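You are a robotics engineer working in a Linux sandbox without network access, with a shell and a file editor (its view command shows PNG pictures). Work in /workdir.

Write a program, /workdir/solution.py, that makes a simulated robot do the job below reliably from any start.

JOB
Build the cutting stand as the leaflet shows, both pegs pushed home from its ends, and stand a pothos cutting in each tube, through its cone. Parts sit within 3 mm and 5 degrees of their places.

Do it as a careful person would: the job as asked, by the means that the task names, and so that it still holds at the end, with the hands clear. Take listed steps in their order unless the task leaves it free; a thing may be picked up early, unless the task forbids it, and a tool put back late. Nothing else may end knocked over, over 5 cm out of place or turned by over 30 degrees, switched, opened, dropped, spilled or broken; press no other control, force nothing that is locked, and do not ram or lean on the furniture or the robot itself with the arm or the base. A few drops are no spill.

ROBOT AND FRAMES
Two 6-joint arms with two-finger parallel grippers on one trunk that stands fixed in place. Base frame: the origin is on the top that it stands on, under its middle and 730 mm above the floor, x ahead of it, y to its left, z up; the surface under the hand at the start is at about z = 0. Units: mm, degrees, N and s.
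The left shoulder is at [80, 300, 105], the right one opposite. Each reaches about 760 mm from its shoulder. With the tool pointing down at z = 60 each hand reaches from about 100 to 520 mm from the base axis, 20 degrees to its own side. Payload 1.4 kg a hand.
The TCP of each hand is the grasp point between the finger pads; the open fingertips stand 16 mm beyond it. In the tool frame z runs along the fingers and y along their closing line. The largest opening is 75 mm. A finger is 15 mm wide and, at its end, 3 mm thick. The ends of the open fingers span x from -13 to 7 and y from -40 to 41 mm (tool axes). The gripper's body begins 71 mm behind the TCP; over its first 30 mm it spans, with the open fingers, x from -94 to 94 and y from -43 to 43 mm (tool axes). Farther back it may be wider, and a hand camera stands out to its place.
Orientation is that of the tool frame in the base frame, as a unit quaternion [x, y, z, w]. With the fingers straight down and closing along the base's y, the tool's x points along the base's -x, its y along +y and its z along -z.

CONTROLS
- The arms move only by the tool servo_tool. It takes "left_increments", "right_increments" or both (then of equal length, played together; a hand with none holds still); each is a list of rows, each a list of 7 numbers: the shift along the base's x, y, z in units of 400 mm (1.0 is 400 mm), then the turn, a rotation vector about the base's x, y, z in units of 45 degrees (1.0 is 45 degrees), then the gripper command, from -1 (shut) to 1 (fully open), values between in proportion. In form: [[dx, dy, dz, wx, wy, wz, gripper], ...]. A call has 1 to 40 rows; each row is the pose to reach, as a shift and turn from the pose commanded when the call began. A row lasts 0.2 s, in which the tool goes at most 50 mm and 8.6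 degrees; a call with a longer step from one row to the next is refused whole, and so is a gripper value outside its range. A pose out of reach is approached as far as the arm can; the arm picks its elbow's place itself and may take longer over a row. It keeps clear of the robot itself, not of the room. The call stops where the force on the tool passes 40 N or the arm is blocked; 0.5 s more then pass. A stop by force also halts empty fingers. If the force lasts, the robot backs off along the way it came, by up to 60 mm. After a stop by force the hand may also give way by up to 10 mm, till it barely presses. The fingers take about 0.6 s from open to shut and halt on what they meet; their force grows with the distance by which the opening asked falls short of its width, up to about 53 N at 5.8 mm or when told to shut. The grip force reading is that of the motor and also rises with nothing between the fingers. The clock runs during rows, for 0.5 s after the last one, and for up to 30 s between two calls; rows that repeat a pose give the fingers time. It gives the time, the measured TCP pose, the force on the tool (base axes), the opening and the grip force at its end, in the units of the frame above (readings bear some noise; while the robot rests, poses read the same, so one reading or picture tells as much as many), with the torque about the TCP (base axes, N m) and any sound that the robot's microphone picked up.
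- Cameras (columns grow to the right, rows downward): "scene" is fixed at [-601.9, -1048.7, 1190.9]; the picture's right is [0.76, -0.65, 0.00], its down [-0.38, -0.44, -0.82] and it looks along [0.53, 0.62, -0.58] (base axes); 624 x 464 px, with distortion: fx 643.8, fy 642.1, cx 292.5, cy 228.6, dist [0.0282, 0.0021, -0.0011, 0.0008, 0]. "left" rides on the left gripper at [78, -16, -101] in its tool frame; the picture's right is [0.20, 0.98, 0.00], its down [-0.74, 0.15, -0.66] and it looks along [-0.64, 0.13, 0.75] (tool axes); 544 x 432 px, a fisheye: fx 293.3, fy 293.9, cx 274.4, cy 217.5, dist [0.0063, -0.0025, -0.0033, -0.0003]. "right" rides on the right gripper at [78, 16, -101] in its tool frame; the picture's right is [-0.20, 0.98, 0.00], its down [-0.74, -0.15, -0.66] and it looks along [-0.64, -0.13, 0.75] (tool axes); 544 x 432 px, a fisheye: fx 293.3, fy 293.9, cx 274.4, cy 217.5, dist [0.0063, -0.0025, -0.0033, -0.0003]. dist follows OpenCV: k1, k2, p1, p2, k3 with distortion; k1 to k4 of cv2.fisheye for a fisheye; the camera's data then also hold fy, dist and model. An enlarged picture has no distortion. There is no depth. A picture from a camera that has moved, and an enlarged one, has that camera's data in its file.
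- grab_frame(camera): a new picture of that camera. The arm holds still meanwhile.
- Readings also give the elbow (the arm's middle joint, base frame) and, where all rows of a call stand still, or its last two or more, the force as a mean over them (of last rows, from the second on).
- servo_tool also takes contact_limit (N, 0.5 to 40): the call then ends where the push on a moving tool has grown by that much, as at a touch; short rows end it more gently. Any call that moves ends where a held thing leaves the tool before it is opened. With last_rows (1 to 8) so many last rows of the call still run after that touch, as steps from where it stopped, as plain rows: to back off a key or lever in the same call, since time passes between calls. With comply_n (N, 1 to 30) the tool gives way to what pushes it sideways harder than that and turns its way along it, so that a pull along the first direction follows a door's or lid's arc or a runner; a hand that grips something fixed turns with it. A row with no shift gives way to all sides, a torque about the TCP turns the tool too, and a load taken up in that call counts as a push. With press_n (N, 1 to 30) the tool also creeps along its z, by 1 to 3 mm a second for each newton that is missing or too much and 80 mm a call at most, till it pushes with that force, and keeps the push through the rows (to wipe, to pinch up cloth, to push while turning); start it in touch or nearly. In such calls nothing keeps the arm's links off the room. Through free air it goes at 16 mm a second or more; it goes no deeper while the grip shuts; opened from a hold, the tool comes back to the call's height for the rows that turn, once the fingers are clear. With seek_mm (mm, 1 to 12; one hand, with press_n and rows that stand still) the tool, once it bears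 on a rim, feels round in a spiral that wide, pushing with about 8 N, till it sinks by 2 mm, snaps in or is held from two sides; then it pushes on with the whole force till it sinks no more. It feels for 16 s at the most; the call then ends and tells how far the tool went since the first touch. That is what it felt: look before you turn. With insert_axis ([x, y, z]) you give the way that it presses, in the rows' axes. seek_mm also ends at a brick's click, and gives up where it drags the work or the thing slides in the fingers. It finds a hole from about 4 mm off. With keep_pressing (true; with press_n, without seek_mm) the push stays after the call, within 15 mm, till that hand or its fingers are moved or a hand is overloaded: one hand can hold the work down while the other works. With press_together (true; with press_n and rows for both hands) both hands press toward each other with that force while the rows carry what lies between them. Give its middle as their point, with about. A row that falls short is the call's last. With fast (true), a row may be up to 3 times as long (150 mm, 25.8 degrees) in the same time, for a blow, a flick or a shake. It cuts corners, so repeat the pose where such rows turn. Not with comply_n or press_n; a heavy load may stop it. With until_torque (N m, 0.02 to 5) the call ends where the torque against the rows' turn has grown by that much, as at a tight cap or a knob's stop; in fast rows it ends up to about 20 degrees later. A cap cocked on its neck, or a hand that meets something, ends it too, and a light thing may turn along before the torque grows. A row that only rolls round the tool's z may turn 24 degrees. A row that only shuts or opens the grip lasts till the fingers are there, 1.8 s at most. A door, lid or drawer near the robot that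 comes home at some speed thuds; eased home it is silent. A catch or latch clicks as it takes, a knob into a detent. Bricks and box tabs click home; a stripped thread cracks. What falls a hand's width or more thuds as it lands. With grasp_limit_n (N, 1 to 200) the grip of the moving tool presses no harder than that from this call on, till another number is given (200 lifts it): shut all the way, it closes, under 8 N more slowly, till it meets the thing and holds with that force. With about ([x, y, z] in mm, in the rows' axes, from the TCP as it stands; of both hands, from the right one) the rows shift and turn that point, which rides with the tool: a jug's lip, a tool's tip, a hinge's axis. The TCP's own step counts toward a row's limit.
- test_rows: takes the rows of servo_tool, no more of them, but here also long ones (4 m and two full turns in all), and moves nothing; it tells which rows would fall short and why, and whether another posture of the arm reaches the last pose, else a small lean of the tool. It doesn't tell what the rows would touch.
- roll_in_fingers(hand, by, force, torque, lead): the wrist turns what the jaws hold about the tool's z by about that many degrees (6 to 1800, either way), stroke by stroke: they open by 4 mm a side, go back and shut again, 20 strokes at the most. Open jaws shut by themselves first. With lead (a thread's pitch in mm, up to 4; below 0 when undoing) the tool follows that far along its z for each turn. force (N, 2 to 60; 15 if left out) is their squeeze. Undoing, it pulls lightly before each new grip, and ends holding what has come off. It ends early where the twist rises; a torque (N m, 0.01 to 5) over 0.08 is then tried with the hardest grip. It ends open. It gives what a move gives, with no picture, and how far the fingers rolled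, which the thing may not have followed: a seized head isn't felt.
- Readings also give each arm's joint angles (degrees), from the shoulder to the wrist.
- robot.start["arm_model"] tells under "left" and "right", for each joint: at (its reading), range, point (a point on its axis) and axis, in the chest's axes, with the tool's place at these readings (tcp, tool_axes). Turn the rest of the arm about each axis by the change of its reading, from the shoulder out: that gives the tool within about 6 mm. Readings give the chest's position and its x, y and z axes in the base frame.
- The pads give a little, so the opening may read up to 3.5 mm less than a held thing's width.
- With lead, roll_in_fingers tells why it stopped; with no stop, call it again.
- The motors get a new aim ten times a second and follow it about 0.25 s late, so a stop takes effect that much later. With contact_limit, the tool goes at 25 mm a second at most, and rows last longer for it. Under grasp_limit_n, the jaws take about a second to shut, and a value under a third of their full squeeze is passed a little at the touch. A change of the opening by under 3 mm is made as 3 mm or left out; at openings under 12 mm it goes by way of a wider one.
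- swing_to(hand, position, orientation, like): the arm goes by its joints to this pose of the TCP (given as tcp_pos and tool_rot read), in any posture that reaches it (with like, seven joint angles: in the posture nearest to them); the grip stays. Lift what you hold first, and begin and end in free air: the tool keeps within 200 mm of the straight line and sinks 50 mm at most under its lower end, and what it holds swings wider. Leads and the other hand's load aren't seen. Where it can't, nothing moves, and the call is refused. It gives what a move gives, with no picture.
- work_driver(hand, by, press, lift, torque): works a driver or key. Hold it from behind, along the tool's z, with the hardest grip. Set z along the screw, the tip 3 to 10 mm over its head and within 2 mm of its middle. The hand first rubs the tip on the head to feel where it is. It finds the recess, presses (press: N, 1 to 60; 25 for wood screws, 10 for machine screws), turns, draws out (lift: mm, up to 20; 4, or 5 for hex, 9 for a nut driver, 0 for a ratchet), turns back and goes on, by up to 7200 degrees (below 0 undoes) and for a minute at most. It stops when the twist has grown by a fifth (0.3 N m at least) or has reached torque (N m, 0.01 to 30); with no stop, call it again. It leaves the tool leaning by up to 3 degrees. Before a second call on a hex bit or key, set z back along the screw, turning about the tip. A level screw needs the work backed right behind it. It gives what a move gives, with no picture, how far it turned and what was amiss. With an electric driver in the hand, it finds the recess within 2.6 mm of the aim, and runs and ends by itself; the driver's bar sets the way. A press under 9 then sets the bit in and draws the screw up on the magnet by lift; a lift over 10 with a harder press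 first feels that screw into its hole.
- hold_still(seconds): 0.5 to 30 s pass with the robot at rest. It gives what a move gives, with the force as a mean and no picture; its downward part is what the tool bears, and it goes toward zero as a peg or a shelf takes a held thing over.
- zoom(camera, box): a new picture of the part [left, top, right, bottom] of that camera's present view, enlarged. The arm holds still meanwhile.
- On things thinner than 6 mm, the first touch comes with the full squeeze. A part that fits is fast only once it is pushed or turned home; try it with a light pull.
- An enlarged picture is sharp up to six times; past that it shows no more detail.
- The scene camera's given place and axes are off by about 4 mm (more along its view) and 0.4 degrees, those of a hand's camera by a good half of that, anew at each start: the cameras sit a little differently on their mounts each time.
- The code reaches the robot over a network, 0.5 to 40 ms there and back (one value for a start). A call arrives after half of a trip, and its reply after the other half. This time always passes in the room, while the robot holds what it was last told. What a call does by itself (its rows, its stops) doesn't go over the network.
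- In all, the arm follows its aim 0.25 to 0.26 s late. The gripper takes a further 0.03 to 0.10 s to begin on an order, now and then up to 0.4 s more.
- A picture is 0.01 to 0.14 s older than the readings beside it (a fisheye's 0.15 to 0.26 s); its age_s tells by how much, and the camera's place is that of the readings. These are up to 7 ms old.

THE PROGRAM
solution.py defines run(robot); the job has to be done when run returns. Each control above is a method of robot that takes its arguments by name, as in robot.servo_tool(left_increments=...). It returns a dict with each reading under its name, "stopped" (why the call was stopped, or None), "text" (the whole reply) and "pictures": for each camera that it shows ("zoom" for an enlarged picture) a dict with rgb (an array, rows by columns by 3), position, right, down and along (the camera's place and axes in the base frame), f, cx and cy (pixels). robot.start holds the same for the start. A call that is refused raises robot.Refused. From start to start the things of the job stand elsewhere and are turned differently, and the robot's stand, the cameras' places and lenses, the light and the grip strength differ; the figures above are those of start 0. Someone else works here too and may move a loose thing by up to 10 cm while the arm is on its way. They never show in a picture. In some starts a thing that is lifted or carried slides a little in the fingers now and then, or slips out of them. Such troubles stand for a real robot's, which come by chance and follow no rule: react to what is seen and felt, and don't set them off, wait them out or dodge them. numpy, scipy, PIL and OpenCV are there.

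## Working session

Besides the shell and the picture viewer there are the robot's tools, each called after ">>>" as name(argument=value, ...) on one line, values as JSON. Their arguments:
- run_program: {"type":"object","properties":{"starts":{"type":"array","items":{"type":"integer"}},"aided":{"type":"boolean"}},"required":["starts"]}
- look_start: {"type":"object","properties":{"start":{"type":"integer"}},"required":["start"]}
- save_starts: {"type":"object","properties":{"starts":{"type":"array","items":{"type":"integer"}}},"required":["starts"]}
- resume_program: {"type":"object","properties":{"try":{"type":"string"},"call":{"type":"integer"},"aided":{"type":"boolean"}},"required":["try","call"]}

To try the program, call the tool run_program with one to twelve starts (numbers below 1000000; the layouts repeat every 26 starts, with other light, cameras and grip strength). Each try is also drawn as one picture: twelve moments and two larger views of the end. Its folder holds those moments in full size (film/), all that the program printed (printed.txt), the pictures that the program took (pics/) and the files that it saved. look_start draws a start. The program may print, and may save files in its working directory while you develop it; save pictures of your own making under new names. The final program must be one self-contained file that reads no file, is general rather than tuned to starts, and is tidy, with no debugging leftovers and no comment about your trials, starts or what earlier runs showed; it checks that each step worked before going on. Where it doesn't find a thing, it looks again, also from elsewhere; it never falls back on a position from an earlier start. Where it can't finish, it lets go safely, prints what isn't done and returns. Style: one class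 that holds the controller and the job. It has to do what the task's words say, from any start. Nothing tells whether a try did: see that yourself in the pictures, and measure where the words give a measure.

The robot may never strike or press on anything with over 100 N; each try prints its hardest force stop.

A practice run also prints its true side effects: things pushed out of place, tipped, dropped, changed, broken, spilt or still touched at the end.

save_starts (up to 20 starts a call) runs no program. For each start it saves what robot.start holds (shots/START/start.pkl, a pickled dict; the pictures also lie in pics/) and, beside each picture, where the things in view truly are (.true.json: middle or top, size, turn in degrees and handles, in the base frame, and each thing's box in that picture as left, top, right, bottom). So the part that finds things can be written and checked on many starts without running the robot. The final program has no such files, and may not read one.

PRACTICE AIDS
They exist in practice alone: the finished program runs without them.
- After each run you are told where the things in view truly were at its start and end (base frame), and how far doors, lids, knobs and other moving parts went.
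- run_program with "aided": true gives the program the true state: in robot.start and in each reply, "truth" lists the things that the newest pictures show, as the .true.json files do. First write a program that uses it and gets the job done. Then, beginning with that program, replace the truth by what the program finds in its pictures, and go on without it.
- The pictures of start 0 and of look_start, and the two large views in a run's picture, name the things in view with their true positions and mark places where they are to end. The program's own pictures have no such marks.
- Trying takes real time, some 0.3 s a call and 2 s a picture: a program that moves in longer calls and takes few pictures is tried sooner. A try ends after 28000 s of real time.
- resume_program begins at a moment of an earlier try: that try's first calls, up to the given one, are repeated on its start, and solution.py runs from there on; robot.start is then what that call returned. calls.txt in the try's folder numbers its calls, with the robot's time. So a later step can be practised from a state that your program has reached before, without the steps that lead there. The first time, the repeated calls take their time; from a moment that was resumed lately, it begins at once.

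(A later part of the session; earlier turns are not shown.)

```bash
cd /workdir && sed -n 1,420p core.py
```

```text
"""Builds the cutting stand of the leaflet and stands a pothos cutting in each tube.

Lengths are in mm, angles in degrees, poses are 4 x 4 matrices in the base frame.
"""
from types import SimpleNamespace as Record

import cv2
import numpy as np
from scipy.spatial.transform import Rotation

# ---------------------------------------------------------------- poses


def shift(x=0.0, y=0.0, z=0.0):
    x, y, z = np.broadcast_arrays(x, y, z)
    T = np.tile(np.eye(4), x.shape + (1, 1))
    T[..., 0, 3], T[..., 1, 3], T[..., 2, 3] = x, y, z
    return T


def turn(axis, angle):
    a = np.radians(angle)
    i, j = {'x': (1, 2), 'y': (2, 0), 'z': (0, 1)}[axis]
    T = np.tile(np.eye(4), np.shape(a) + (1, 1))
    T[..., i, i] = T[..., j, j] = np.cos(a)
    T[..., j, i] = np.sin(a)
    T[..., i, j] = -np.sin(a)
    return T


def flat(x, y, yaw=0.0):
    return shift(x, y) @ turn('z', yaw)


def yaw_of(T):
    return np.degrees(np.arctan2(T[..., 1, 0], T[..., 0, 0]))


def inverse(T):
    out = T.copy()
    out[..., :3, :3] = np.swapaxes(T[..., :3, :3], -1, -2)
    out[..., :3, 3:] = -out[..., :3, :3] @ T[..., :3, 3:]
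    return out


def apply(T, points):
    points = np.asarray(points, float)
    if points.ndim == 1:
        return T[..., :3, :3] @ points + T[..., :3, 3]
    return points @ np.swapaxes(T[..., :3, :3], -1, -2) + T[..., None, :3, 3]


def twist(d):
    """The pose for a shift and a rotation vector."""
    d = np.asarray(d, float)
    T = shift(d[..., 0], d[..., 1], d[..., 2])
    T[..., :3, :3] = Rotation.from_rotvec(np.radians(d[..., 3:])).as_matrix()
    return T


def untwist(T):
    return np.concatenate([T[..., :3, 3], np.degrees(Rotation.from_matrix(T[..., :3, :3]).as_rotvec())], -1)


def axes(x, y, z, origin=(0, 0, 0)):
    u, _, v = np.linalg.svd(np.array([x, y, z], float).T)
    T = shift(*origin)
    T[:3, :3] = u @ v
    return T


def norm(v):
    return np.linalg.norm(v, axis=-1)


def unit(v):
    return v / np.maximum(norm(v), 1e-9)[..., None]


def grid(*ranges):
    return np.stack(np.meshgrid(*ranges, indexing='ij'), -1).reshape(-1, len(ranges))


def span(limit, step):
    return np.arange(-int(limit / step), int(limit / step) + 1) * float(step)


# ---------------------------------------------------------------- solids


def box(centre, size, rounding=0.0):
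    """A box whose upright edges may be rounded, as far as a cylinder."""
    return Record(T=shift(*centre), half=np.array(size, float) / 2, rounding=rounding)


def drum(z0, z1, radius):
    return box((0, 0, (z0 + z1) / 2), (2 * radius, 2 * radius, z1 - z0), radius)


def rod(a, b, radius):
    a, b = np.array(a, float), np.array(b, float)
    z = unit(b - a)
    x = unit(np.cross(z, np.eye(3)[np.argmin(abs(z))]))
    return moved([drum(0, norm(b - a), radius)], axes(x, np.cross(z, x), z, a))[0]


def moved(solids, T, grow=0.0):
    return [Record(T=T @ s.T, half=s.half + grow, rounding=max(s.rounding + grow, 0) if s.rounding else 0) for s in solids]


def corners(solids):
    return np.vstack([apply(s.T, grid((-1, 1), (-1, 1), (-1, 1)) * s.half) for s in solids])


def distance(solid, points):
    p = abs((points - solid.T[:3, 3]) @ solid.T[:3, :3]) - solid.half
    x, y, z = p[:, 0] + solid.rounding, p[:, 1] + solid.rounding, p[:, 2]
    side = np.hypot(np.maximum(x, 0), np.maximum(y, 0)) + np.minimum(np.maximum(x, y), 0) - solid.rounding
    return np.hypot(np.maximum(side, 0), np.maximum(z, 0)) + np.minimum(np.maximum(side, z), 0)


def balls(solids, step, margin=0.0):
    """Spheres (x, y, z, radius) that fill solids."""
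    out = []
    for s in solids:
        r = min(s.half.min(), step)
        p = grid(*[np.linspace(r - h, h - r, int(np.ceil(2 * (h - r) / (1.5 * step) - 1e-6)) + 1) for h in s.half])
        if s.rounding > r:
            core = np.clip(p[:, :2], s.rounding - s.half[:2], s.half[:2] - s.rounding)
            p[:, :2] = core + unit(p[:, :2] - core) * np.minimum(norm(p[:, :2] - core), s.rounding - r)[:, None]
        out.append(np.c_[apply(s.T, p), np.full(len(p), r + margin)])
    return np.vstack(out)


def free_share(eye, points, solids):
    """The share of the way from the eye to each point that lies before the first solid."""
    out = np.ones(len(points))
    for s in solids:
        e = (eye - s.T[:3, 3]) @ s.T[:3, :3]
        d = (points - eye) @ s.T[:3, :3] + 1e-9
        a, b = (-s.half - e) / d, (s.half - e) / d
        near, far = np.minimum(a, b).max(1), np.maximum(a, b).min(1)
        if s.rounding >= s.half[:2].max():
            dd, de = (d[:, :2] ** 2).sum(1), d[:, :2] @ e[:2]
            root = np.sqrt(np.maximum(de ** 2 - dd * (e[:2] @ e[:2] - s.rounding ** 2), 0))
            near, far = np.maximum(near, (-de - root) / dd), np.minimum(far, (root - de) / dd)
        out = np.where((near < far) & (far > 0), np.minimum(out, near), out)
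    return out


def hidden(eye, points, solids):
    return free_share(eye, points, solids) < 1


# ---------------------------------------------------------------- the arms

SIDE = {'left': 1, 'right': -1}
OTHER = {'left': 'right', 'right': 'left'}
LOW = np.array([-148, -88, 2, -88, -88, -118.0])
HIGH = np.array([148, 118, 175, 88, 88, 118.0])
FULL_OPENING = 75.0
FINGER = np.array([(16, -8), (8, -15), (-6, -29), (-20, -44), (-32, -59), (-48, -95), (-60, -95)], float)
LINKS = [
    [drum(-105, 0, 42), box((15, 0, 0), (80, 76, 76))],
    [drum(55, 230, 36), box((-15, 0, 255), (125, 96, 130))],
    [box((-52, 0, 125), (70, 56, 190)), box((-60, 0, 245), (66, 72, 66))],
    [box((-66, 0, 74), (72, 66, 70)), box((0, 0, 30), (64, 64, 30))],
]
POLE = [drum(0, 45, 54), rod((0, 0, 40), (-8, 0, 110), 36), rod((0, 0, 90), (-130, 0, 800), 26)]

WALL = [box((200, 0, 400), (400, 3000, 800))]

# What calibration finds for an arm: joint zeros, the camera on its mount, the foot, sag per N m, play.
ZEROS, MOUNT, FOOT, SAG, PLAY = slice(0, 6), slice(6, 12), slice(12, 18), slice(18, 22), 22
ERROR_MEAN = np.r_[np.zeros(18), 0.065, 0.1, 0.45, 1.25, 0.14]
ERROR_SPREAD = np.r_[1, 1, 1, 1.5, 1.5, 4, 2.5, 2.5, 2.5, 0.25, 0.25, 0.25, 0.7, 0.7, 0.7, 0.6, 0.6, 1e-3, 0.03, 0.08, 0.15, 0.4, 0.03]


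# The joints stick within about this many degrees of their aim; a fading shake of the aim centres them on it.
FRICTION = np.array([0.5, 0.75, 0.85, 0.75, 0.6, 0.5])
SHAKE = FRICTION * (1, -1, 1, -1, 1, 1)


def frames(foot, a):
    """The frames of the turret, upper arm, forearm, wrist and tool for joint angles a."""
    turret = foot @ shift(z=105) @ turn('z', a[..., 0])
    upper = turret @ shift(x=20) @ turn('y', a[..., 1])
    fore = upper @ shift(z=264) @ turn('y', a[..., 2])
    wrist = fore @ shift(-60, 0, 245) @ turn('y', a[..., 3])
    tool = wrist @ shift(z=74) @ turn('x', a[..., 4]) @ turn('z', a[..., 5]) @ shift(44, 0, 166.3)
    return turret, upper, fore, wrist, tool


def joints_for(foot, T):
    """The joint angles for tool poses; not a number beyond reach."""
    T = inverse(foot) @ T
    w = apply(T, (-44, 0, -166.3))
    yaw = np.degrees(np.arctan2(w[..., 1], w[..., 0]))
    M = turn('z', -yaw) @ T
    pitch = np.arctan2(M[..., 0, 2], M[..., 2, 2]) % (2 * np.pi)
    out, up = norm(w[..., :2]) - 20 - 74 * np.sin(pitch), w[..., 2] - 105 - 74 * np.cos(pitch)
    fore = np.hypot(245, 60)
    cosine = (out ** 2 + up ** 2 - 264 ** 2 - fore ** 2) / (2 * 264 * fore)
    bend = np.arccos(np.where(abs(cosine) <= 1, cosine, np.nan))
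    shoulder = np.arctan2(out, up) - np.arctan2(fore * np.sin(bend), 264 + fore * np.cos(bend))
    elbow = bend + np.arctan2(60, 245)
    return np.degrees(np.stack([np.radians(yaw), shoulder, elbow, pitch - shoulder - elbow,
                                -np.arcsin(np.clip(M[..., 1, 2], -1, 1)), np.arctan2(M[..., 1, 0], M[..., 1, 1])], -1))


def gravity_torques(a, payload=0.0):
    """N m on the shoulder, the elbow and the two wrist joints."""
    _, upper, fore, wrist, tool = frames(np.eye(4), a)
    masses = [(1.24, apply(upper, (0, 0, 132))), (0.85, apply(fore, (-30, 0, 122))), (0.46, apply(wrist, (-50, 0, 64))),
              (0.55, apply(tool, (-40, 0, -90))), (payload, tool[..., :3, 3])]
    hinges = [(f[..., :3, 3], f[..., :3, 1]) for f in (upper, fore, wrist)] + [(apply(wrist, (0, 0, 74)), wrist[..., :3, 0])]
    return np.stack([sum(0.00981 * m * ((c - p)[..., 0] * axis[..., 1] - (c - p)[..., 1] * axis[..., 0]) for m, c in masses[j:])
                     for j, (p, axis) in enumerate(hinges)], -1)


def joint_errors(errors, a, payload=0.0):
    """How far the links stand from what the motors read, without the play."""
    out = np.zeros(np.shape(a)) + errors[ZEROS]
    out[..., 1:5] += errors[SAG] * gravity_torques(a, payload)
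    return out


def finger_thickness(z):
    return 3 + 0.35 * (16 - z)


def hand_solids(hand, opening, camera=True):
    out = [box((-43, 0, -73), (104, 88, 26)), moved([drum(-197, -85, 30)], shift(x=-44))[0], box((-85, 0, -98), (22, 34, 26))]
    for side in (-1, 1):
        out.append(box((-43, side * (opening / 2 + 14), -60), (104, 30, 24)))
        for (z0, _), (z1, back) in zip(FINGER[:-2], FINGER[1:-1]):
            t = finger_thickness(z1)
            out.append(box(((back + 7) / 2, side * (opening + t) / 2, (z0 + z1) / 2), (7 - back, t, z0 - z1)))
    if camera:
        out += [box((83, -17 * SIDE[hand], -107), (30, 30, 30)), rod((-20, 0, -120), (80, -16 * SIDE[hand], -108), 7)]
    return out


def hand_balls(hand, opening):
    solids = hand_solids(hand, opening)
    out = [balls(solids[:3] + solids[-2:], 16, 4), balls([solids[3], solids[9]], 13, 2)]
    for z in (16, 10, 3, -5, -14, -24, -35, -47):
        back = np.interp(-z, -FINGER[:, 0], FINGER[:, 1])
        x = np.linspace(back, 7, int((7 - back) / 14) + 2)
        y = opening / 2 + finger_thickness(z)
        out.append(grid(x, (-y, -opening / 2, opening / 2, y), (z,), (0,)))
    return np.vstack(out)


def parked(hand):
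    return np.array([25 * SIDE[hand], -25, 78, 72, 0, 0.0])


LINK_BALLS = [balls(link, 36, 9) for link in LINKS]

# ---------------------------------------------------------------- shapes
# A shape has sharp edges (points with tangents), round walls (z0, r0, z1, r1) and solids.


def line(a, b, trim=0.8):
    a, b = np.array(a, float), np.array(b, float)
    s = np.arange(trim, norm(b - a) - trim + 1e-6, 0.7)
    return np.c_[a + s[:, None] * unit(b - a), np.tile(unit(b - a), (len(s), 1))]


def loop(points, trim=0.8):
    return np.vstack([line(a, b, trim) for a, b in zip(points, points[1:] + points[:1])])


def rectangle(x, y, z, length, width, trim=0.8):
    return loop([(x + i * length / 2, y + j * width / 2, z) for i, j in ((-1, -1), (1, -1), (1, 1), (-1, 1))], trim)


def circle(x, y, z, radius):
    t = np.linspace(0, 2 * np.pi, int(9 * radius), endpoint=False)
    return np.c_[x + radius * np.cos(t), y + radius * np.sin(t), z + 0 * t, -np.sin(t), np.cos(t), 0 * t]


def cuboid(solid, trim=1.5):
    """The twelve edges of a box."""
    out = []
    for k, along in enumerate(np.eye(3)):
        for p in grid(*[(0,) if j == k else (-1, 1) for j in range(3)]):
            out.append(line(apply(solid.T, (p - along) * solid.half), apply(solid.T, (p + along) * solid.half), trim))
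    return np.vstack(out)


def shape(edges, solids, walls=(), level=None, tint=None, yaws=(0,), clear=False):
    """Level, tint and yaws tell how to find it from above: the height of its outline and its contrast to the table."""
    return Record(edges=np.vstack(edges), solids=solids, walls=walls, level=level, tint=tint, yaws=yaws, opaque=[] if clear else solids)


def joined(members):
    """One shape of several, each with its pose."""
    out = shape([np.c_[apply(T, form.edges[:, :3]), form.edges[:, 3:] @ T[:3, :3].T] for form, T in members],
                [s for form, T in members for s in moved(form.solids, T)], yaws=CROSSWISE)
    out.opaque = [s for form, T in members for s in moved(form.opaque, T)]
    return out


def upright_shape():
    body, top, foot = box((0, 0, 47), (13.7, 53.5, 59.8)), box((0, 0, 94.5), (13.7, 29.3, 36.6)), box((0, 0, 9), (13.7, 29.3, 17.6))
    edges = np.vstack([cuboid(body), cuboid(top), cuboid(foot)])
    seam = (abs(abs(edges[:, 2] - 47) - 30) < 1.5) & (abs(edges[:, 1]) < 17) & (abs(edges[:, 5]) < 0.5)
    holes = [loop([(x, -5.6, 92.3), (x, 5.6, 92.3), (x, 5.6, 103.4), (x, -5.6, 103.4)]) for x in (-6.85, 6.85)]
    return shape([edges[~seam]] + holes, [body, top, foot], level=113, tint=WALNUT, yaws=np.arange(0, 180, 10))


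def block_shape(size, tint, yaws, trim=4):
    solid = box((0, 0, size[2] / 2), size)
    return shape([cuboid(solid, trim)], [solid], level=size[2], tint=tint, yaws=yaws)


MORTISES = (-172, 172)
HOLES = (-108, -36, 36, 108)
SLOT_Y = -35
WALNUT, PINE, WHITE, GREEN = (0, 0.5, 0), (0.25, 0.6, 0), (0.6, 0, 0), (0, 0, 0.4)
CROSSWISE = np.arange(-150, -29, 3)
PEG = [box((-13.7, 0, 8.5), (18.4, 15.45, 16.3)), box((9.1, 0, 5.1), (27.2, 9.85, 8.4))]
LEAFLET = moved([box((0, 0, 150), (420, 2, 300))], shift(z=5) @ turn('x', -30))
STEM = 160
LEAF = shift(0, 17, 182) @ turn('x', -40)
CUTTING_OUTLINE = np.vstack([(0, 0, 0), (0, 0, STEM), apply(LEAF, [
    (0, 0, 0), (16, 0, 4), (23, 0, 18), (18, 0, 36), (0, 0, 62), (-18, 0, 36), (-23, 0, 18), (-16, 0, 4), (0, 0, 0)])])

SHAPES = {
    'board': shape([rectangle(0, 0, 24, 399.9, 96, 5), rectangle(0, SLOT_Y, 24, 70.8, 5.7)]
                   + [rectangle(x, 0, 24, 14.55, 30.55) for x in MORTISES] + [circle(x, 0, 24, 15.6) for x in HOLES],
                   [box((0, 0, 12), (400, 96, 24))], level=24, tint=WALNUT, yaws=np.arange(-130, -49, 1.5)),
    'rail': shape([rectangle(0, 0, 15, 399.9, 53.85, 5)]
                  + [rectangle(x, 0, 15, 14.95, 30.95) for x in MORTISES] + [circle(x, 0, 15, 15.9) for x in HOLES],
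                  [box((0, 0, 7.5), (400, 54, 15))], level=15, tint=WALNUT, yaws=np.arange(-180, 0, 1.5)),
    'upright': upright_shape(),
    'peg': shape([cuboid(s, 2) for s in PEG], PEG, level=9.3, tint=PINE, yaws=np.arange(0, 360, 10)),
    'plate': block_shape((69.6, 4.5, 32), PINE, CROSSWISE, 1.5),
    'tube': shape([circle(0, 0, 105, 15.05), circle(0, 0, 105, 12.8), circle(0, 0, 4.7, 11.76)], [drum(0, 105, 15)],
                  [(8, 15, 100, 15)], level=105, clear=True),
    'cone': shape([circle(0, 0, 30, 21.95), circle(0, 0, 30, 18.9), circle(0, 0, 21.6, 22)],
                  [drum(21.6, 30, 21.9), drum(13, 21.6, 15), drum(0, 13, 11)], [(21.6, 22, 30, 21.95)], level=30, tint=WHITE),
    'cutting': shape([circle(0, 0, 0, 2.7)], [drum(0, STEM, 2.7), rod((0, 0, STEM), LEAF[:3, 3], 2.5)]
                     + moved([box((0, 0, 22), (44, 8, 40)), box((0, 0, 50), (20, 8, 20))], LEAF), [(0, 2.7, STEM, 2.7)]),
    'rack': block_shape((210, 64, 24), PINE, CROSSWISE),
    'block': block_shape((232, 52, 46), PINE, CROSSWISE),
    'carton': block_shape((122, 58, 186), GREEN, np.arange(-125, -54, 3)),
    'leaflet': shape([cuboid(LEAFLET[0])], LEAFLET + [box((0, 76, 1), (420, 152, 2)), box((0, 110, 65), (420, 76, 130))],
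                     level=5, tint=WHITE, yaws=np.arange(-114, -65, 1.5)),
}

# ---------------------------------------------------------------- the job


def part(anchors, yaws, leans, depths, width, opening, force, symmetry, lift, entry):
    """The ways to grip a part, as tool poses in its frame. An anchor (x, z, cost) is the point between the pads.

    Lift is how far it is raised when taken, entry how far it goes into its seat.
    """
    rows = grid(np.arange(len(anchors)), yaws, leans, depths)
    x, z, cost = np.array(anchors, float)[rows[:, 0].astype(int)].T
    grips = shift(x, 0, z) @ turn('z', rows[:, 1]) @ turn('y', 180 - rows[:, 2]) @ shift(z=-rows[:, 3])
    return Record(grips=grips, cost=cost + rows[:, 3] / 8, width=width, opening=opening, force=force,
                  symmetry=turn('z', np.arange(0, 360, 360 / symmetry)), lift=lift, entry=entry)


PARTS = {
    'upright': part([(0, 66, 0), (0, 84, 0.4), (0, 100, 1)], (90,), np.arange(-80, 81, 10), (0,), 14, 36, 200, 2, 35, 17),
    'rail': part([(0, 8, 0), (-35, 8, 1), (35, 8, 1), (-70, 8, 3), (70, 8, 3)], (0,), np.arange(-60, 61, 6), (6, 9, 12),
                 54, 75, 200, 2, 25, 36),
    'peg': part([(-14, 9, 0)], (0, 180), np.arange(-70, 71, 7), (7, 9.5, 12), 16, 36, 200, 1, 25, 0),
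    'plate': part([(0, 25, 0)], (90,), np.arange(30, 81, 5), (4, 7, 10), 70, 75, 200, 1, 28, 12),
    'tube': part([(0, 98, 0)], (0,), np.arange(-70, 81, 10), (1, 5), 30, 52, 25, 24, 20, 81),
    'cone': part([(0, 26, 0)], (0,), np.arange(-70, 81, 10), (0, 6), 44, 64, 25, 24, 20, 10),
    'cutting': part([(0, 142, 0), (0, 128, 0.6), (0, 112, 2), (0, 85, 3), (0, 55, 4)], np.arange(0, 360, 15), np.r_[-120:-59:15, 45:136:15], (4, 8, 11),
                    5.4, 22, 200, 1, 30, 122),
}
HOVER = 48
PEG_LEFT_OUT = 8
WEIGHTS = {'rail': 0.18, 'upright': 0.04, 'plate': 0.09, 'tube': 0.05}
ANY_YAW = turn('z', np.arange(0, 360, 15))


def resting(kind, T):
    """How a part is set down on the table. A cutting keeps its roll and lies as low as it can."""
    if kind != 'cutting':
        return np.eye(4)
    roll = np.degrees(np.arctan2(T[2, 1], -T[2, 0]))
    poses = turn('y', np.arange(45, 135)) @ turn('z', -roll) @ shift(z=-STEM / 2)
    heights = apply(poses, CUTTING_OUTLINE)[..., 2]
    i = (-heights.min(1)).argmin()
    return shift(z=4 - heights[i].min()) @ poses[i]


# The leaflet's steps, with the seats in the frame of the base board.
STEPS = [
    ('upright', [shift(x, 0, 7) for x in MORTISES]),
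    ('rail', [shift(z=84)]),
    ('peg', [turn('z', yaw) @ shift(-174.5, 0, 99) for yaw in (0, 180)]),
    ('plate', [shift(0, SLOT_Y, 12)]),
    ('tube', [shift(x, 0, 18) for x in HOLES]),
    ('cone', [shift(x, 0, 114) for x in HOLES]),
    ('cutting', [shift(x, 0, 23) for x in HOLES]),
]

# What stands on the table besides the board: how many, and the least score and share of edges that tell one.
INVENTORY = {'leaflet': (1, 0.25, 0.5), 'block': (1, 0.45, 0.5), 'carton': (1, 0.2, 0.45), 'rail': (1, 0.35, 0.6), 'rack': (1, 0.28, 0.4),
             'cone': (4, 0.55, 0.4), 'peg': (2, 0.45, 0.4), 'tube': (4, 0.35, 0.45), 'cutting': (4, 0.7, 0)}
IN_RACK = [('upright', shift(-75, 0, 7)), ('upright', shift(-15, 0, 7)), ('plate', shift(60, 0, 12))]

# ---------------------------------------------------------------- pictures

WIDE = (110, 10, 440, 290)
STANDING, LOOSE, SLIDING = (4, 4, 0.5, 0.2, 0.2, 3), (4, 4, 0.7, 1.5, 1.5, 3), (1.5, 0.4, 1.5, 0.5, 2, 0.5)


def camera_pose(picture):
    return axes(picture['right'], picture['down'], picture['along'], picture['position'])
```

```bash
cd /workdir && sed -n 420,900p core.py
```

```text
    return axes(picture['right'], picture['down'], picture['along'], picture['position'])


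def lens_pixels(lens, X):
    """Where points of a camera's frame fall in its plain picture."""
    k = lens['dist']
    if lens['model'] == 'fisheye':
        angle = np.arctan2(norm(X[..., :2]), X[..., 2])
        xy = unit(X[..., :2]) * (angle * (1 + k[0] * angle ** 2 + k[1] * angle ** 4))[..., None]
    else:
        xy = X[..., :2] / np.maximum(X[..., 2:], 1)
        xy = xy * (1 + k[0] * (xy ** 2).sum(-1, keepdims=True))
    return xy * lens['f'] + (lens['cx'], lens['cy'])


def make_view(picture, C, blockers):
    image = cv2.GaussianBlur(picture['rgb'].astype(np.uint16) * 64, (0, 0), 0.8)
    return Record(image=image, f=picture['f'], C=C, centre=np.array([picture['cx'], picture['cy']]),
                  size=np.array(image.shape[1::-1]), blockers=blockers)


def tones(view):
    """How light, how warm and how green each pixel is."""
    r, g, b = cv2.split(cv2.log(view.image.astype(np.float32) / 64 + 10))
    return cv2.merge([(r + g + b) / 3, r - b, g - np.maximum(r, b)])


def pixels(view, X):
    return X[..., :2] / np.maximum(X[..., 2:], 1e-2) * view.f + view.centre


def sample(image, uv):
    u = uv.reshape(len(uv), -1, 2).astype(np.float32)
    out = cv2.remap(image, u, None, cv2.INTER_LINEAR, borderMode=cv2.BORDER_REPLICATE)
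    return out.reshape(uv.shape[:-1] + image.shape[2:])


def shows(view, points, blockers):
    uv = pixels(view, apply(inverse(view.C), points))
    return (uv > 0).all(1) & (uv < view.size).all(1) & ~hidden(view.C[:3, 3], points, view.blockers + blockers)


def outline(form, eye):
    """A shape's edges with the sides of its round walls, for an eye in the shape's frame."""
    out = [form.edges]
    for z0, r0, z1, r1 in form.walls:
        cosine = (r0 + (r1 - r0) * (eye[2] - z0) / (z1 - z0)) / max(norm(eye[:2]), 1e-6)
        if abs(cosine) < 0.95:
            for a in np.arctan2(eye[1], eye[0]) + np.arccos(cosine) * np.array([-1, 1]):
                out.append(line((r0 * np.cos(a), r0 * np.sin(a), z0), (r1 * np.cos(a), r1 * np.sin(a), z1)))
    return np.vstack(out)


def visible_edges(view, form, T, blockers=(), gap=5):
    """Points on the visible edges, their pixels and normals, and how a move of the shape shifts them."""
    M = inverse(view.C) @ T
    edges = outline(form, inverse(M)[:3, 3])
    X = apply(M, edges[:, :3])
    uv = pixels(view, X)
    tangent = pixels(view, X + 0.1 * edges[:, 3:] @ M[:3, :3].T) - uv
    inside = (X[:, 2] > 15) & (uv > 4).all(1) & (uv < view.size - 5).all(1)
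    count = np.floor(np.cumsum(7 * norm(tangent) * inside) / gap)
    i = np.flatnonzero(inside & (np.diff(count, prepend=-1) > 0))
    i = i[~hidden(view.C[:3, 3], apply(T, edges[i, :3]), moved(form.opaque, T, -0.2) + list(blockers) + view.blockers)]
    points, X, normal = edges[i, :3], X[i], unit(tangent[i])[:, ::-1] * (1, -1)
    slope = view.f / X[:, 2:] * np.c_[normal, -(normal * X[:, :2]).sum(1) / X[:, 2]] @ M[:3, :3]
    return points, uv[i], normal, np.c_[slope, np.radians(np.cross(points, slope))]


def nearest_edges(view, uv, normal, reach):
    """How far along each normal the picture has an edge, and how clear it is."""
    steps = np.arange(-reach - 2, reach + 3)
    along = normal[:, ::-1] * (1, -1)
    colour = sample(view.image, uv[:, None, None] + steps[:, None, None] * normal[:, None, None]
                    + np.array([-2, 0, 2])[:, None] * along[:, None, None]).mean(2) / 64
    slope = (colour[:, 2:] - colour[:, :-2]) / 2
    strength = np.sqrt(slope.mean(2) ** 2 + 2 * (slope[..., 0] - slope[..., 2]) ** 2) / (colour.mean((1, 2))[:, None] + 12)
    a, b, c = strength[:, :-2], strength[:, 1:-1], strength[:, 2:]
    steps = steps[2:-2]
    merit = np.where((b >= a) & (b > c) & (b > 0.012), np.minimum(b, 0.06) ** 0.5 * np.exp(-(steps / (0.8 * reach)) ** 2), 0)
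    best = np.arange(len(uv)), merit.argmax(1)
    a, b, c = a[best], b[best], c[best]
    return steps[best[1]] + 0.5 * (a - c) / np.minimum(a - 2 * b + c, -1e-9), np.where(merit[best] > 0, np.minimum(b / 0.03, 1), 0)


def fit(views, form, T, spread, blockers=(), reaches=(9, 6, 4, 3, 2, 2)):
    """Moves a shape until its edges lie on those of the pictures; spread holds it near its first pose."""
    first, prior = T, np.diag(1 / np.array(spread, float) ** 2)
    result = Record(T=T, share=0.0, count=0, information=np.zeros((6, 6)))
    for reach in reaches:
        rows = []
        for view in views:
            _, uv, normal, J = visible_edges(view, form, T, blockers)
            if len(uv):
                rows.append(np.c_[J, np.transpose(nearest_edges(view, uv, normal, reach))])
        if not rows:
            return result
        rows = np.vstack(rows)
        J, offset, clear = rows[:, :6], rows[:, 6], rows[:, 7]
        strayed, step = untwist(inverse(first) @ T), np.zeros(6)
        for scale in (0.6, 0.36, 0.24, 0.18):
            weight = clear / (1 + ((offset - J @ step) / max(scale * reach, 0.4)) ** 2) ** 2
            information = J.T @ (J * weight[:, None])
            step = np.linalg.solve(information + prior, J.T @ (weight * offset) - prior @ strayed)
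        T = T @ twist(step)
    good = (abs(offset - J @ step) < 1) & (clear > 0)
    return Record(T=T, share=good.mean(), count=int(good.sum()), information=information)


def edge_maps(view, tolerance):
    """For each of eight directions, how well an edge of that direction shows near each pixel."""
    light, warmth, _ = cv2.split(cv2.GaussianBlur(tones(view), (0, 0), 0.7))
    channels = [light, 2 * warmth]
    slopes = [(cv2.Sobel(c, -1, 1, 0) / 8, cv2.Sobel(c, -1, 0, 1) / 8) for c in channels]
    size = 2 * int(tolerance / 2) + 1
    maps = []
    for a in np.arange(8) * np.pi / 8:
        c, s = float(np.cos(a)), float(np.sin(a))
        m = cv2.magnitude(*[x * c + y * s for x, y in slopes]) - 1.5 * cv2.magnitude(*[y * c - x * s for x, y in slopes])
        m = cv2.GaussianBlur(cv2.dilate(np.clip((m - 0.005) / 0.03, 0, 1), np.ones((size, size))), (0, 0), tolerance / 2)
        maps.append(m - 0.7 * cv2.blur(m, (8 * size + 1, 8 * size + 1)))
    return np.array(maps)


def match(view, form, T, poses, tolerance, blockers=()):
    """How well the edges of a shape, as seen at T, suit the picture at each of the poses."""
    points, _, normal, _ = visible_edges(view, form, T, blockers)
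    if not len(points):
        return np.zeros(len(poses))
    pick = slice(None, None, len(points) // 120 + 1)
    direction = np.round(np.arctan2(normal[pick, 1], normal[pick, 0]) / np.pi * 8).astype(int) % 8
    uv = np.round(pixels(view, apply(inverse(view.C) @ poses, points[pick]))).astype(int)
    inside = (uv >= 0).all(2) & (uv < view.size).all(2)
    uv = np.clip(uv, 0, view.size - 1)
    return (edge_maps(view, tolerance)[direction, uv[..., 1], uv[..., 0]] * inside).mean(1)


def best_fit(views, form, poses, scores, spread, blockers=(), tries=3):
    """Fits a shape from the best few of the poses that differ from each other."""
    results, scores = [], scores.copy()
    marks = apply(poses, corners(form.solids)[::3])
    for _ in range(tries):
        i = scores.argmax()
        results.append(fit(views, form, poses[i], spread, blockers))
        if results[-1].share > 0.85:
            break
        scores[norm(marks - marks[i]).max(1) < 4] = -9
    return max(results, key=lambda r: r.share)


def locate(views, form, T, doubt, spread, blockers=()):
    """Finds a shape that may be shifted and turned on its level by about doubt mm."""
    reach, step = norm(corners(form.solids)[:, :2]).max(), max(doubt / 7, 0.5)
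    turns = span(min(np.degrees(doubt / reach), 12), np.degrees(1.5 * step / reach)) if len(form.yaws) > 1 else (0,)
    poses = T @ flat(*grid(span(doubt, step), span(doubt, step), turns).T)
    scores = sum(match(v, form, T, poses, max(3, step * v.f / norm(v.C[:3, 3] - T[:3, 3])), blockers) for v in views)
    return best_fit(views, form, poses, scores, spread, blockers)


def locate_held(view, form, tool, grip, doubt, blockers):
    """Finds a shape that may have slid and turned between the fingers by about doubt mm; gives its pose in the tool frame."""
    held, step = joined([(form, grip)]), doubt / 7
    x, z, angle = grid(span(doubt, step), span(doubt, step), span(doubt, step * 1.4)).T
    poses = tool @ shift(x, 0, z) @ turn('y', angle)
    found = best_fit([view], held, poses, match(view, held, tool, poses, max(3, step * view.f / 150), blockers), SLIDING, blockers)
    found.T = inverse(tool) @ found.T @ grip
    return found


# ---------------------------------------------------------------- maps
# A map shows a level plane from above, put together from many views; rows run along x, columns along y.

TABLE = (np.array([0, -960]), np.array([800, 880]))
CELL = 2.0


def onto_plane(view, image, z, region):
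    scale = image.shape[1] / view.size[0]
    centre = (view.centre + 0.5) * scale - 0.5
    M = inverse(view.C) @ shift(*region[0], z)
    H = np.array([[view.f * scale, 0, centre[0]], [0, view.f * scale, centre[1]], [0, 0, 1]]) @ (M[:3, [1, 0, 3]] * (CELL, CELL, 1))
    size = ((region[1] - region[0]) / CELL).astype(int)
    return cv2.warpPerspective(image, H, (size[1], size[0]), flags=cv2.INTER_LINEAR | cv2.WARP_INVERSE_MAP)


def coarse_rays(view):
    """The lines of sight through every eighth pixel, and the shape of their picture."""
    rows, columns = view.size[::-1] // 8
    uv = (grid(np.arange(rows), np.arange(columns))[:, ::-1] + 0.5) * view.size[0] / columns
    return unit(np.c_[(uv - view.centre) / view.f, np.ones(len(uv))] @ view.C[:3, :3].T), (rows, columns)


def trust(view, z, blockers):
    """A small picture of how well each part of a view shows the plane."""
    eye, (rays, size) = view.C[:3, 3], coarse_rays(view)
    steep = np.maximum(-rays[:, 2], 1e-3)
    length = (eye[2] - z) / steep
    weight = steep / (1 + (length / view.f / 1.2) ** 3) * (steep > 0.2) * ~hidden(eye, eye + rays * length[:, None], view.blockers + blockers)
    return cv2.erode(weight.reshape(size).astype(np.float32), np.ones((3, 3)), borderType=cv2.BORDER_CONSTANT, borderValue=0)


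def overhead(views, z, region, blockers):
    """The mean tones on a plane, its edges as vectors of twice their angle, and how well it was seen."""
    total, weights = 0, 1e-4
    for view in views:
        weight = onto_plane(view, trust(view, z, blockers), z, region)
        tone = onto_plane(view, tones(view), z, region)
        gx, gy = (cv2.Sobel(tone[..., :2], -1, *order) / 8 for order in ((0, 1), (1, 0)))
        xx, yy, xy = (product[..., 0] + product[..., 1] for product in (gx * gx, gy * gy, gx * gy))
        power = xx + yy + 0.025 ** 2
        total = total + weight[..., None] * cv2.merge([*cv2.split(tone), (xx - yy) / power, 2 * xy / power])
        weights = weights + weight
    total /= weights[..., None]
    total[weights < 2e-3, :3] = np.median(total[weights >= 2e-3, :3], 0) if (weights >= 2e-3).any() else 0
    return total


def spot(views, form, region, count, blockers, base=0.0):
    """The likeliest poses of a shape that stands at the height base, each with its score."""
    chart = overhead(views, base + form.level, region, blockers)
    reach = norm(corners(form.solids)[:, :2]).max()
    step = CELL * (2 if reach > 60 else 1)
    chart = cv2.resize(chart, None, fx=CELL / step, fy=CELL / step, interpolation=cv2.INTER_AREA)
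    offsets = span(reach + 14, step)
    cells = grid(offsets, offsets, (form.level - 0.5,))
    rim = form.edges[(abs(form.edges[:, 2] - form.level) < 1.5) & (abs(form.edges[:, 5]) < 0.1)]
    scores, yaws = np.zeros(chart.shape[:2], np.float32), np.zeros(chart.shape[:2])
    for yaw in form.yaws:
        index = np.round((apply(turn('z', yaw), rim[:, :3])[:, :2] - offsets[0]) / step).astype(int)
        kernel = np.zeros((len(offsets),) * 2, complex)
        np.add.at(kernel, tuple(index.T), -np.exp(2j * np.radians(yaw)) * (rim[:, 3] + 1j * rim[:, 4]) ** 2 / len(rim))
        score = cv2.filter2D(chart[..., 3], -1, kernel.real) + cv2.filter2D(chart[..., 4], -1, kernel.imag)
        if form.tint:
            depth = np.min([distance(s, cells) for s in moved(form.solids, turn('z', yaw))], 0).reshape(kernel.shape)
            inner, outer = depth < 0, (depth > 3) & (depth < 14)
            contrast = cv2.filter2D(chart[..., :3] @ np.float32(form.tint), -1, inner / inner.sum() - outer / outer.sum())
            score = (score + 0.1) * np.clip(contrast / np.dot(form.tint, form.tint), 0, 1.2)
        yaws[score > scores] = yaw
        scores = np.maximum(scores, score)
    places = grid(*[np.arange(n) for n in scores.shape]) * step + region[0] + (step - CELL) / 2
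    scores, found = scores.ravel(), []
    for _ in range(count):
        i = scores.argmax()
        found.append((flat(*places[i], yaws.flat[i]) @ shift(z=base), scores[i]))
        scores[norm(places - places[i]) < min(1.5 * reach, 50)] = 0
    return found


# ---------------------------------------------------------------- cuttings

# Marks on a cutting that look green, with their weights; those below zero lie just beside it.
CUTTING_MARKS = np.vstack([
    grid((0,), (0,), np.linspace(2, STEM, 16), (1,)), [(0, 8, 171, 1), (0, 0, -5, -1), (0, 0, -10, -0.5), (0, -3, 174, -0.5)],
    np.c_[apply(LEAF, grid((-14, 0, 14), (0,), (8, 17, 26, 35))), np.full(12, 0.5)],
    np.c_[apply(LEAF, [(0, 0, 52)]), 1]])


def green_maps(views, blockers, printed):
    """For each view, how green its pixels are and how far they see. Printed things have green of their own."""
    out = []
    for view in views:
        eye, (rays, size) = view.C[:3, 3], coarse_rays(view)
        depth = 1000 * free_share(eye, eye + 1000 * rays, view.blockers + blockers)
        depth[hidden(eye, eye + 1000 * rays, printed) | (eye[2] + 1000 * rays[:, 2] > 0)] = 0
        depth = cv2.resize(cv2.erode(depth.reshape(size).astype(np.float32), np.ones((3, 3))), tuple(view.size), interpolation=cv2.INTER_NEAREST)
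        out.append(cv2.merge([np.clip(10 * tones(view)[..., 2] - 0.4, 0, 1) * (depth > 0), depth]))
    return out


def softened(chart, blur, grow=3):
    return cv2.merge([cv2.GaussianBlur(cv2.dilate(chart[..., 0], np.ones((grow, grow))), (0, 0), blur), chart[..., 1]])


def greenness(views, maps, poses):
    """How well a cutting at each of the poses suits the views."""
    points, green, weight = apply(poses, CUTTING_MARKS[:, :3]), 0.1, 0.3
    for view, chart in zip(views, maps):
        X = apply(inverse(view.C), points)
        found = cv2.remap(chart, pixels(view, X).astype(np.float32), None, cv2.INTER_LINEAR)
        seen = found[..., 1] > norm(X)
        green, weight = green + found[..., 0] * seen, weight + seen
    return green / weight @ CUTTING_MARKS[:, 3] / CUTTING_MARKS[:, 3].clip(0).sum()


def fit_cutting(views, maps, T, doubt, rng, lying=True):
    """Moves a cutting, from within about doubt mm, to where it suits the views best."""
    middle = shift(z=STEM / 2)
    mean, spread = np.zeros(6), np.diag(np.array([1, 1, 1, 0.6, 0.6, 3]) * doubt) ** 2
    for blur in (doubt, doubt / 2, 1.0):
        soft = [softened(m, blur * v.f / norm(v.C[:3, 3] - T[:3, 3]), 1) for v, m in zip(views, maps)]
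        for _ in range(7):
            steps = rng.multivariate_normal(mean, spread, 300)
            poses = T @ middle @ twist(steps) @ inverse(middle)
            lowest = apply(poses, CUTTING_OUTLINE)[..., 2].min(1)
            scores = greenness(views, soft, poses) + lying * (0.01 * lowest.clip(max=0) - 0.001 * lowest.clip(0, 25))
            best = steps[np.argsort(scores)[-30:]]
            mean, spread = best.mean(0), 0.4 * spread + 0.8 * np.cov(best.T)
    T = T @ middle @ twist(mean) @ inverse(middle)
    return T, greenness(views, [softened(m, 0.3) for m in maps], T[None])[0]


def stem_guesses(view, chart):
    """Poses for a cutting along each thin green line of a view."""
    size = int(11 * view.f / (1.3 * view.C[2, 3])) | 1
    mask = (chart[..., 0] > 0.5).astype(np.uint8)
    leaves = cv2.dilate(cv2.morphologyEx(mask, cv2.MORPH_OPEN, np.ones((size, size))), np.ones((size, size)))
    lines = cv2.HoughLinesP(mask & ~leaves, 1, np.pi / 360, 4 * size, minLineLength=5 * size, maxLineGap=2 * size)
    kept, heights = [], grid((3, 12, 25, 45, 60, 80, 100), (3, 12, 24, 40, 55))
    for ends in sorted([] if lines is None else lines.reshape(-1, 2, 2), key=lambda e: -norm(e[1] - e[0])):
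        if all(abs(np.linalg.det([unit(k[1] - k[0]), ends.mean(0) - k[0]])) > size for k in kept):
            kept.append(ends)
    out = []
    for ends in kept + [k[::-1] for k in kept]:
        rays = np.c_[(ends - view.centre) / view.f, (1, 1)] @ view.C[:3, :3].T
        points = view.C[:3, 3] + rays * ((heights - view.C[2, 3]) / rays[:, 2])[..., None]
        way = unit(points[:, 1] - points[:, 0])
        along = turn('z', np.degrees(np.arctan2(way[:, 1], way[:, 0]))) @ turn('y', np.degrees(np.arccos(way[:, 2])))
        out.append(((shift(*points[:, 0].T) @ along)[:, None] @ turn('z', np.arange(0, 360, 30))).reshape(-1, 4, 4))
    return out


def spot_cuttings(views, maps, region, count, rng):
    """The likeliest poses of lying cuttings, each with its score."""
    soft = [softened(m, 2) for m in maps]
    guesses = [poses[greenness(views, soft, poses).argmax()] for v, m in zip(views, maps) for poses in stem_guesses(v, m)]
    guesses = np.array([T for T in guesses if ((T[:2, 3] > region[0] - 80) & (T[:2, 3] < region[1] + 80)).all()])
    found = []
    for _ in range(count if len(guesses) else 0):
        order = np.argsort(-greenness(views, soft, guesses))[:3]
        found.append(max((fit_cutting(views, maps, guesses[i], 4, rng) for i in order), key=lambda result: result[1]))
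        for view, *charts in zip(views, maps, soft):
            erase_cutting(view, charts, found[-1][0])
    return found


def erase_cutting(view, charts, T):
    """Takes the green of a cutting that is accounted for out of a view's maps."""
    X = apply(inverse(view.C) @ T, CUTTING_OUTLINE)
    if (X[:, 2] > 30).all():
        uv, mask = pixels(view, X).astype(np.int32), np.zeros(view.size[::-1], np.uint8)
        cv2.fillPoly(mask, [uv[2:]], 1)
        cv2.polylines(mask, [uv], False, 1, int(11 * view.f / X[:, 2].mean()) + 1)
        for chart in charts:
            chart[..., 0] *= 1 - mask


#CLASS
class Builder:
    def __init__(self, robot):
        self.robot = robot
        self.reply = robot.start
        self.rng = np.random.default_rng(0)
        self.lenses = robot.start['pictures']
        self.arms = {}
        for hand, side in SIDE.items():
            arm = self.arms[hand] = Record(
                nominal=shift(60, 300 * side), errors=ERROR_MEAN.copy(), spring=np.zeros(6), trusted=False, play=0.0,
                opening=FULL_OPENING, asked=FULL_OPENING, held=None, grip=None, read=None)
            arm.foot = arm.nominal
            arm.read = self.read_joints(hand)
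            arm.mount = inverse(frames(arm.nominal, arm.read)[-1]) @ camera_pose(self.lenses[hand])
        self.scene_pose = camera_pose(self.lenses['scene'])
        self.things, self.serial, self.board = [], 0, None
        self.unknown = [box((400, 0, 55), (1200, 2400, 110)),
                        moved([box((150, 0, 150), (300, 2400, 300))], shift(x=425) @ turn('y', 30))[0]]
        self.room = POLE + [moved(WALL, shift(x=705))[0]]

    # ------------------------------------------------------------ where the arms are

    def read_joints(self, hand):
        """The motors' angles, sharpened by the finer reading of the TCP."""
        q, side, foot = self.reply[hand + '_joint angles'], -SIDE[hand], self.arms[hand].nominal
        a = np.array([side * q[0], q[1], q[3], q[4], side * (q[5] - 90), side * q[6]])
        places = frames(foot, a + 0.01 * np.eye(7, 6, -1))[-1][:, :3, 3]
        J = (places[1:] - places[0]).T / 0.01
        return a + np.linalg.solve(J.T @ J + 2 * np.eye(6), J.T @ (self.reply[hand + '_tcp_pos'] - places[0]))

    def joints(self, hand):
        """The true angles of the links."""
        arm = self.arms[hand]
        return arm.read + joint_errors(arm.errors, arm.read, self.payload(hand)) + np.eye(6)[0] * arm.play * arm.errors[PLAY]

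    def payload(self, hand):
        held = self.arms[hand].held
        return WEIGHTS.get(held.kind, 0.0) if held else 0.0

    def tool(self, hand, a=None):
        return frames(self.arms[hand].foot, self.joints(hand) if a is None else a)[-1]

    def camera(self, hand, a=None):
        arm = self.arms[hand]
        return self.tool(hand, a) @ arm.mount @ twist(arm.errors[MOUNT])

    def solve(self, hand, T):
        return joints_for(self.arms[hand].foot, T)

    def slack(self, hand, a):
        """Degrees left to the nearest joint limit or to the stretched arm; negative beyond reach."""
        a = a - self.arms[hand].errors[ZEROS]
        return np.nan_to_num(np.minimum(np.minimum(a - LOW, HIGH - a).min(-1), (a[..., 2] - 22) / 2), nan=-99)

    def arm_solids(self, hand, camera=True, a=None):
        links = frames(self.arms[hand].foot, self.joints(hand) if a is None else a)
        bodies = LINKS + [hand_solids(hand, self.arms[hand].opening, camera)]
        return [s for body, T in zip(bodies, links) for s in moved(body, T)]

    # ------------------------------------------------------------ where the things are

    def add(self, kind, T, host=None):
        self.serial += 1
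        self.things.append(Record(serial=self.serial, kind=kind, T=T, host=host, seat=None, examined=False))
        return self.things[-1]

    def put(self, thing, T):
        """Notes a new pose for a thing and for all that sits in it."""
        for other in self.things:
            if other.host is thing:
                other.T = T @ inverse(thing.T) @ other.T
        thing.T = T

    def solids(self, things):
        return [s for t in things for s in moved(SHAPES[t.kind].solids, t.T)]

    def blockers(self, *without):
        return [s for t in self.things if t not in without for s in moved(SHAPES[t.kind].opaque, t.T, -0.6)]

    def obstacles(self, hand, without=(), other_posture=None):
        things = [t for t in self.things if t is not self.arms[hand].held and t not in without]
        return self.room + self.unknown + self.solids(things) + moved(self.arm_solids(OTHER[hand], a=other_posture), np.eye(4), 8)

    # ------------------------------------------------------------ keeping clear

    def clearance(self, hand, a, obstacles, opening=None, load=None, floor=0.0, far=40.0):
        """For each posture, the least gap between the arm with its load and the table, the obstacles or itself."""
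        if len(a) > 300:
            return np.concatenate([self.clearance(hand, half, obstacles, opening, load, floor, far) for half in np.array_split(a, 2)])
        if not len(a):
            return np.zeros(0)
        arm = self.arms[hand]
        links = frames(arm.foot, a)
        tip = hand_balls(hand, arm.opening if opening is None else opening)
        tip = tip if load is None else np.vstack([tip, load])
        bodies = LINK_BALLS[1:] + [tip]
        points = np.concatenate([apply(T, b[:, :3]) for T, b in zip(links[1:], bodies)], 1)
        radii = np.concatenate([b[:, 3] for b in bodies])
        gaps = np.minimum(points[..., 2] - radii - floor, far)
        for T, link in zip(links[:3], LINKS):
            local = apply(inverse(T) @ links[-1], tip[:, :3]).reshape(-1, 3)
            gap = np.min([distance(s, local) for s in link], 0).reshape(len(a), -1) - tip[:, 3] - 6
            gap[:, (tip[:, 2] < -90) & (tip[:, 0] < 0) & (link is LINKS[2])] = far
            gaps[:, -len(tip):] = np.minimum(gaps[:, -len(tip):], gap)
        gaps, points, radii = gaps.ravel(), points.reshape(-1, 3), np.tile(radii, len(a))
        x, y, z = np.ascontiguousarray(points.T)
        reach = radii + far
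        for s in obstacles:
            (cx, cy, cz), (ex, ey, ez) = s.T[:3, 3], abs(s.T[:3, :3]) @ s.half
            i = np.flatnonzero(abs(y - cy) < ey + reach)
            i = i[(abs(z[i] - cz) < ez + reach[i]) & (abs(x[i] - cx) < ex + reach[i])]
            if len(i):
                gaps[i] = np.minimum(gaps[i], distance(s, points[i]) - radii[i])
        return gaps.reshape(len(a), -1).min(1)

    def load(self, hand):
        arm = self.arms[hand]
        return balls(moved(SHAPES[arm.held.kind].solids, arm.grip), 9) if arm.held else None

    def travel_of(self, hand, a):
        """The length of each step of a chain of postures, at the part of the hand that goes farthest."""
        marks = apply(self.tool(hand, a), [(0, 0, 16), (90, 0, -105), (-95, 0, -170)])
        return norm(np.diff(marks, axis=0)).max(1)

    def between(self, hand, a, b, step=14):
        length = self.travel_of(hand, np.linspace(a, b, 6)).sum()
        return np.linspace(a, b, int(length / step) + 2)

    def rising(self, hand, a, height):
        """Postures that take the TCP straight up, the hand leaning outward only as far as the joints ask."""
        T, out, lean = self.tool(hand, a), [a], 0.0
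        sideways = turn('z', a[0])
        for z in np.arange(10, height + 9.9, 10):
            leans = lean + np.arange(0, 9)
```

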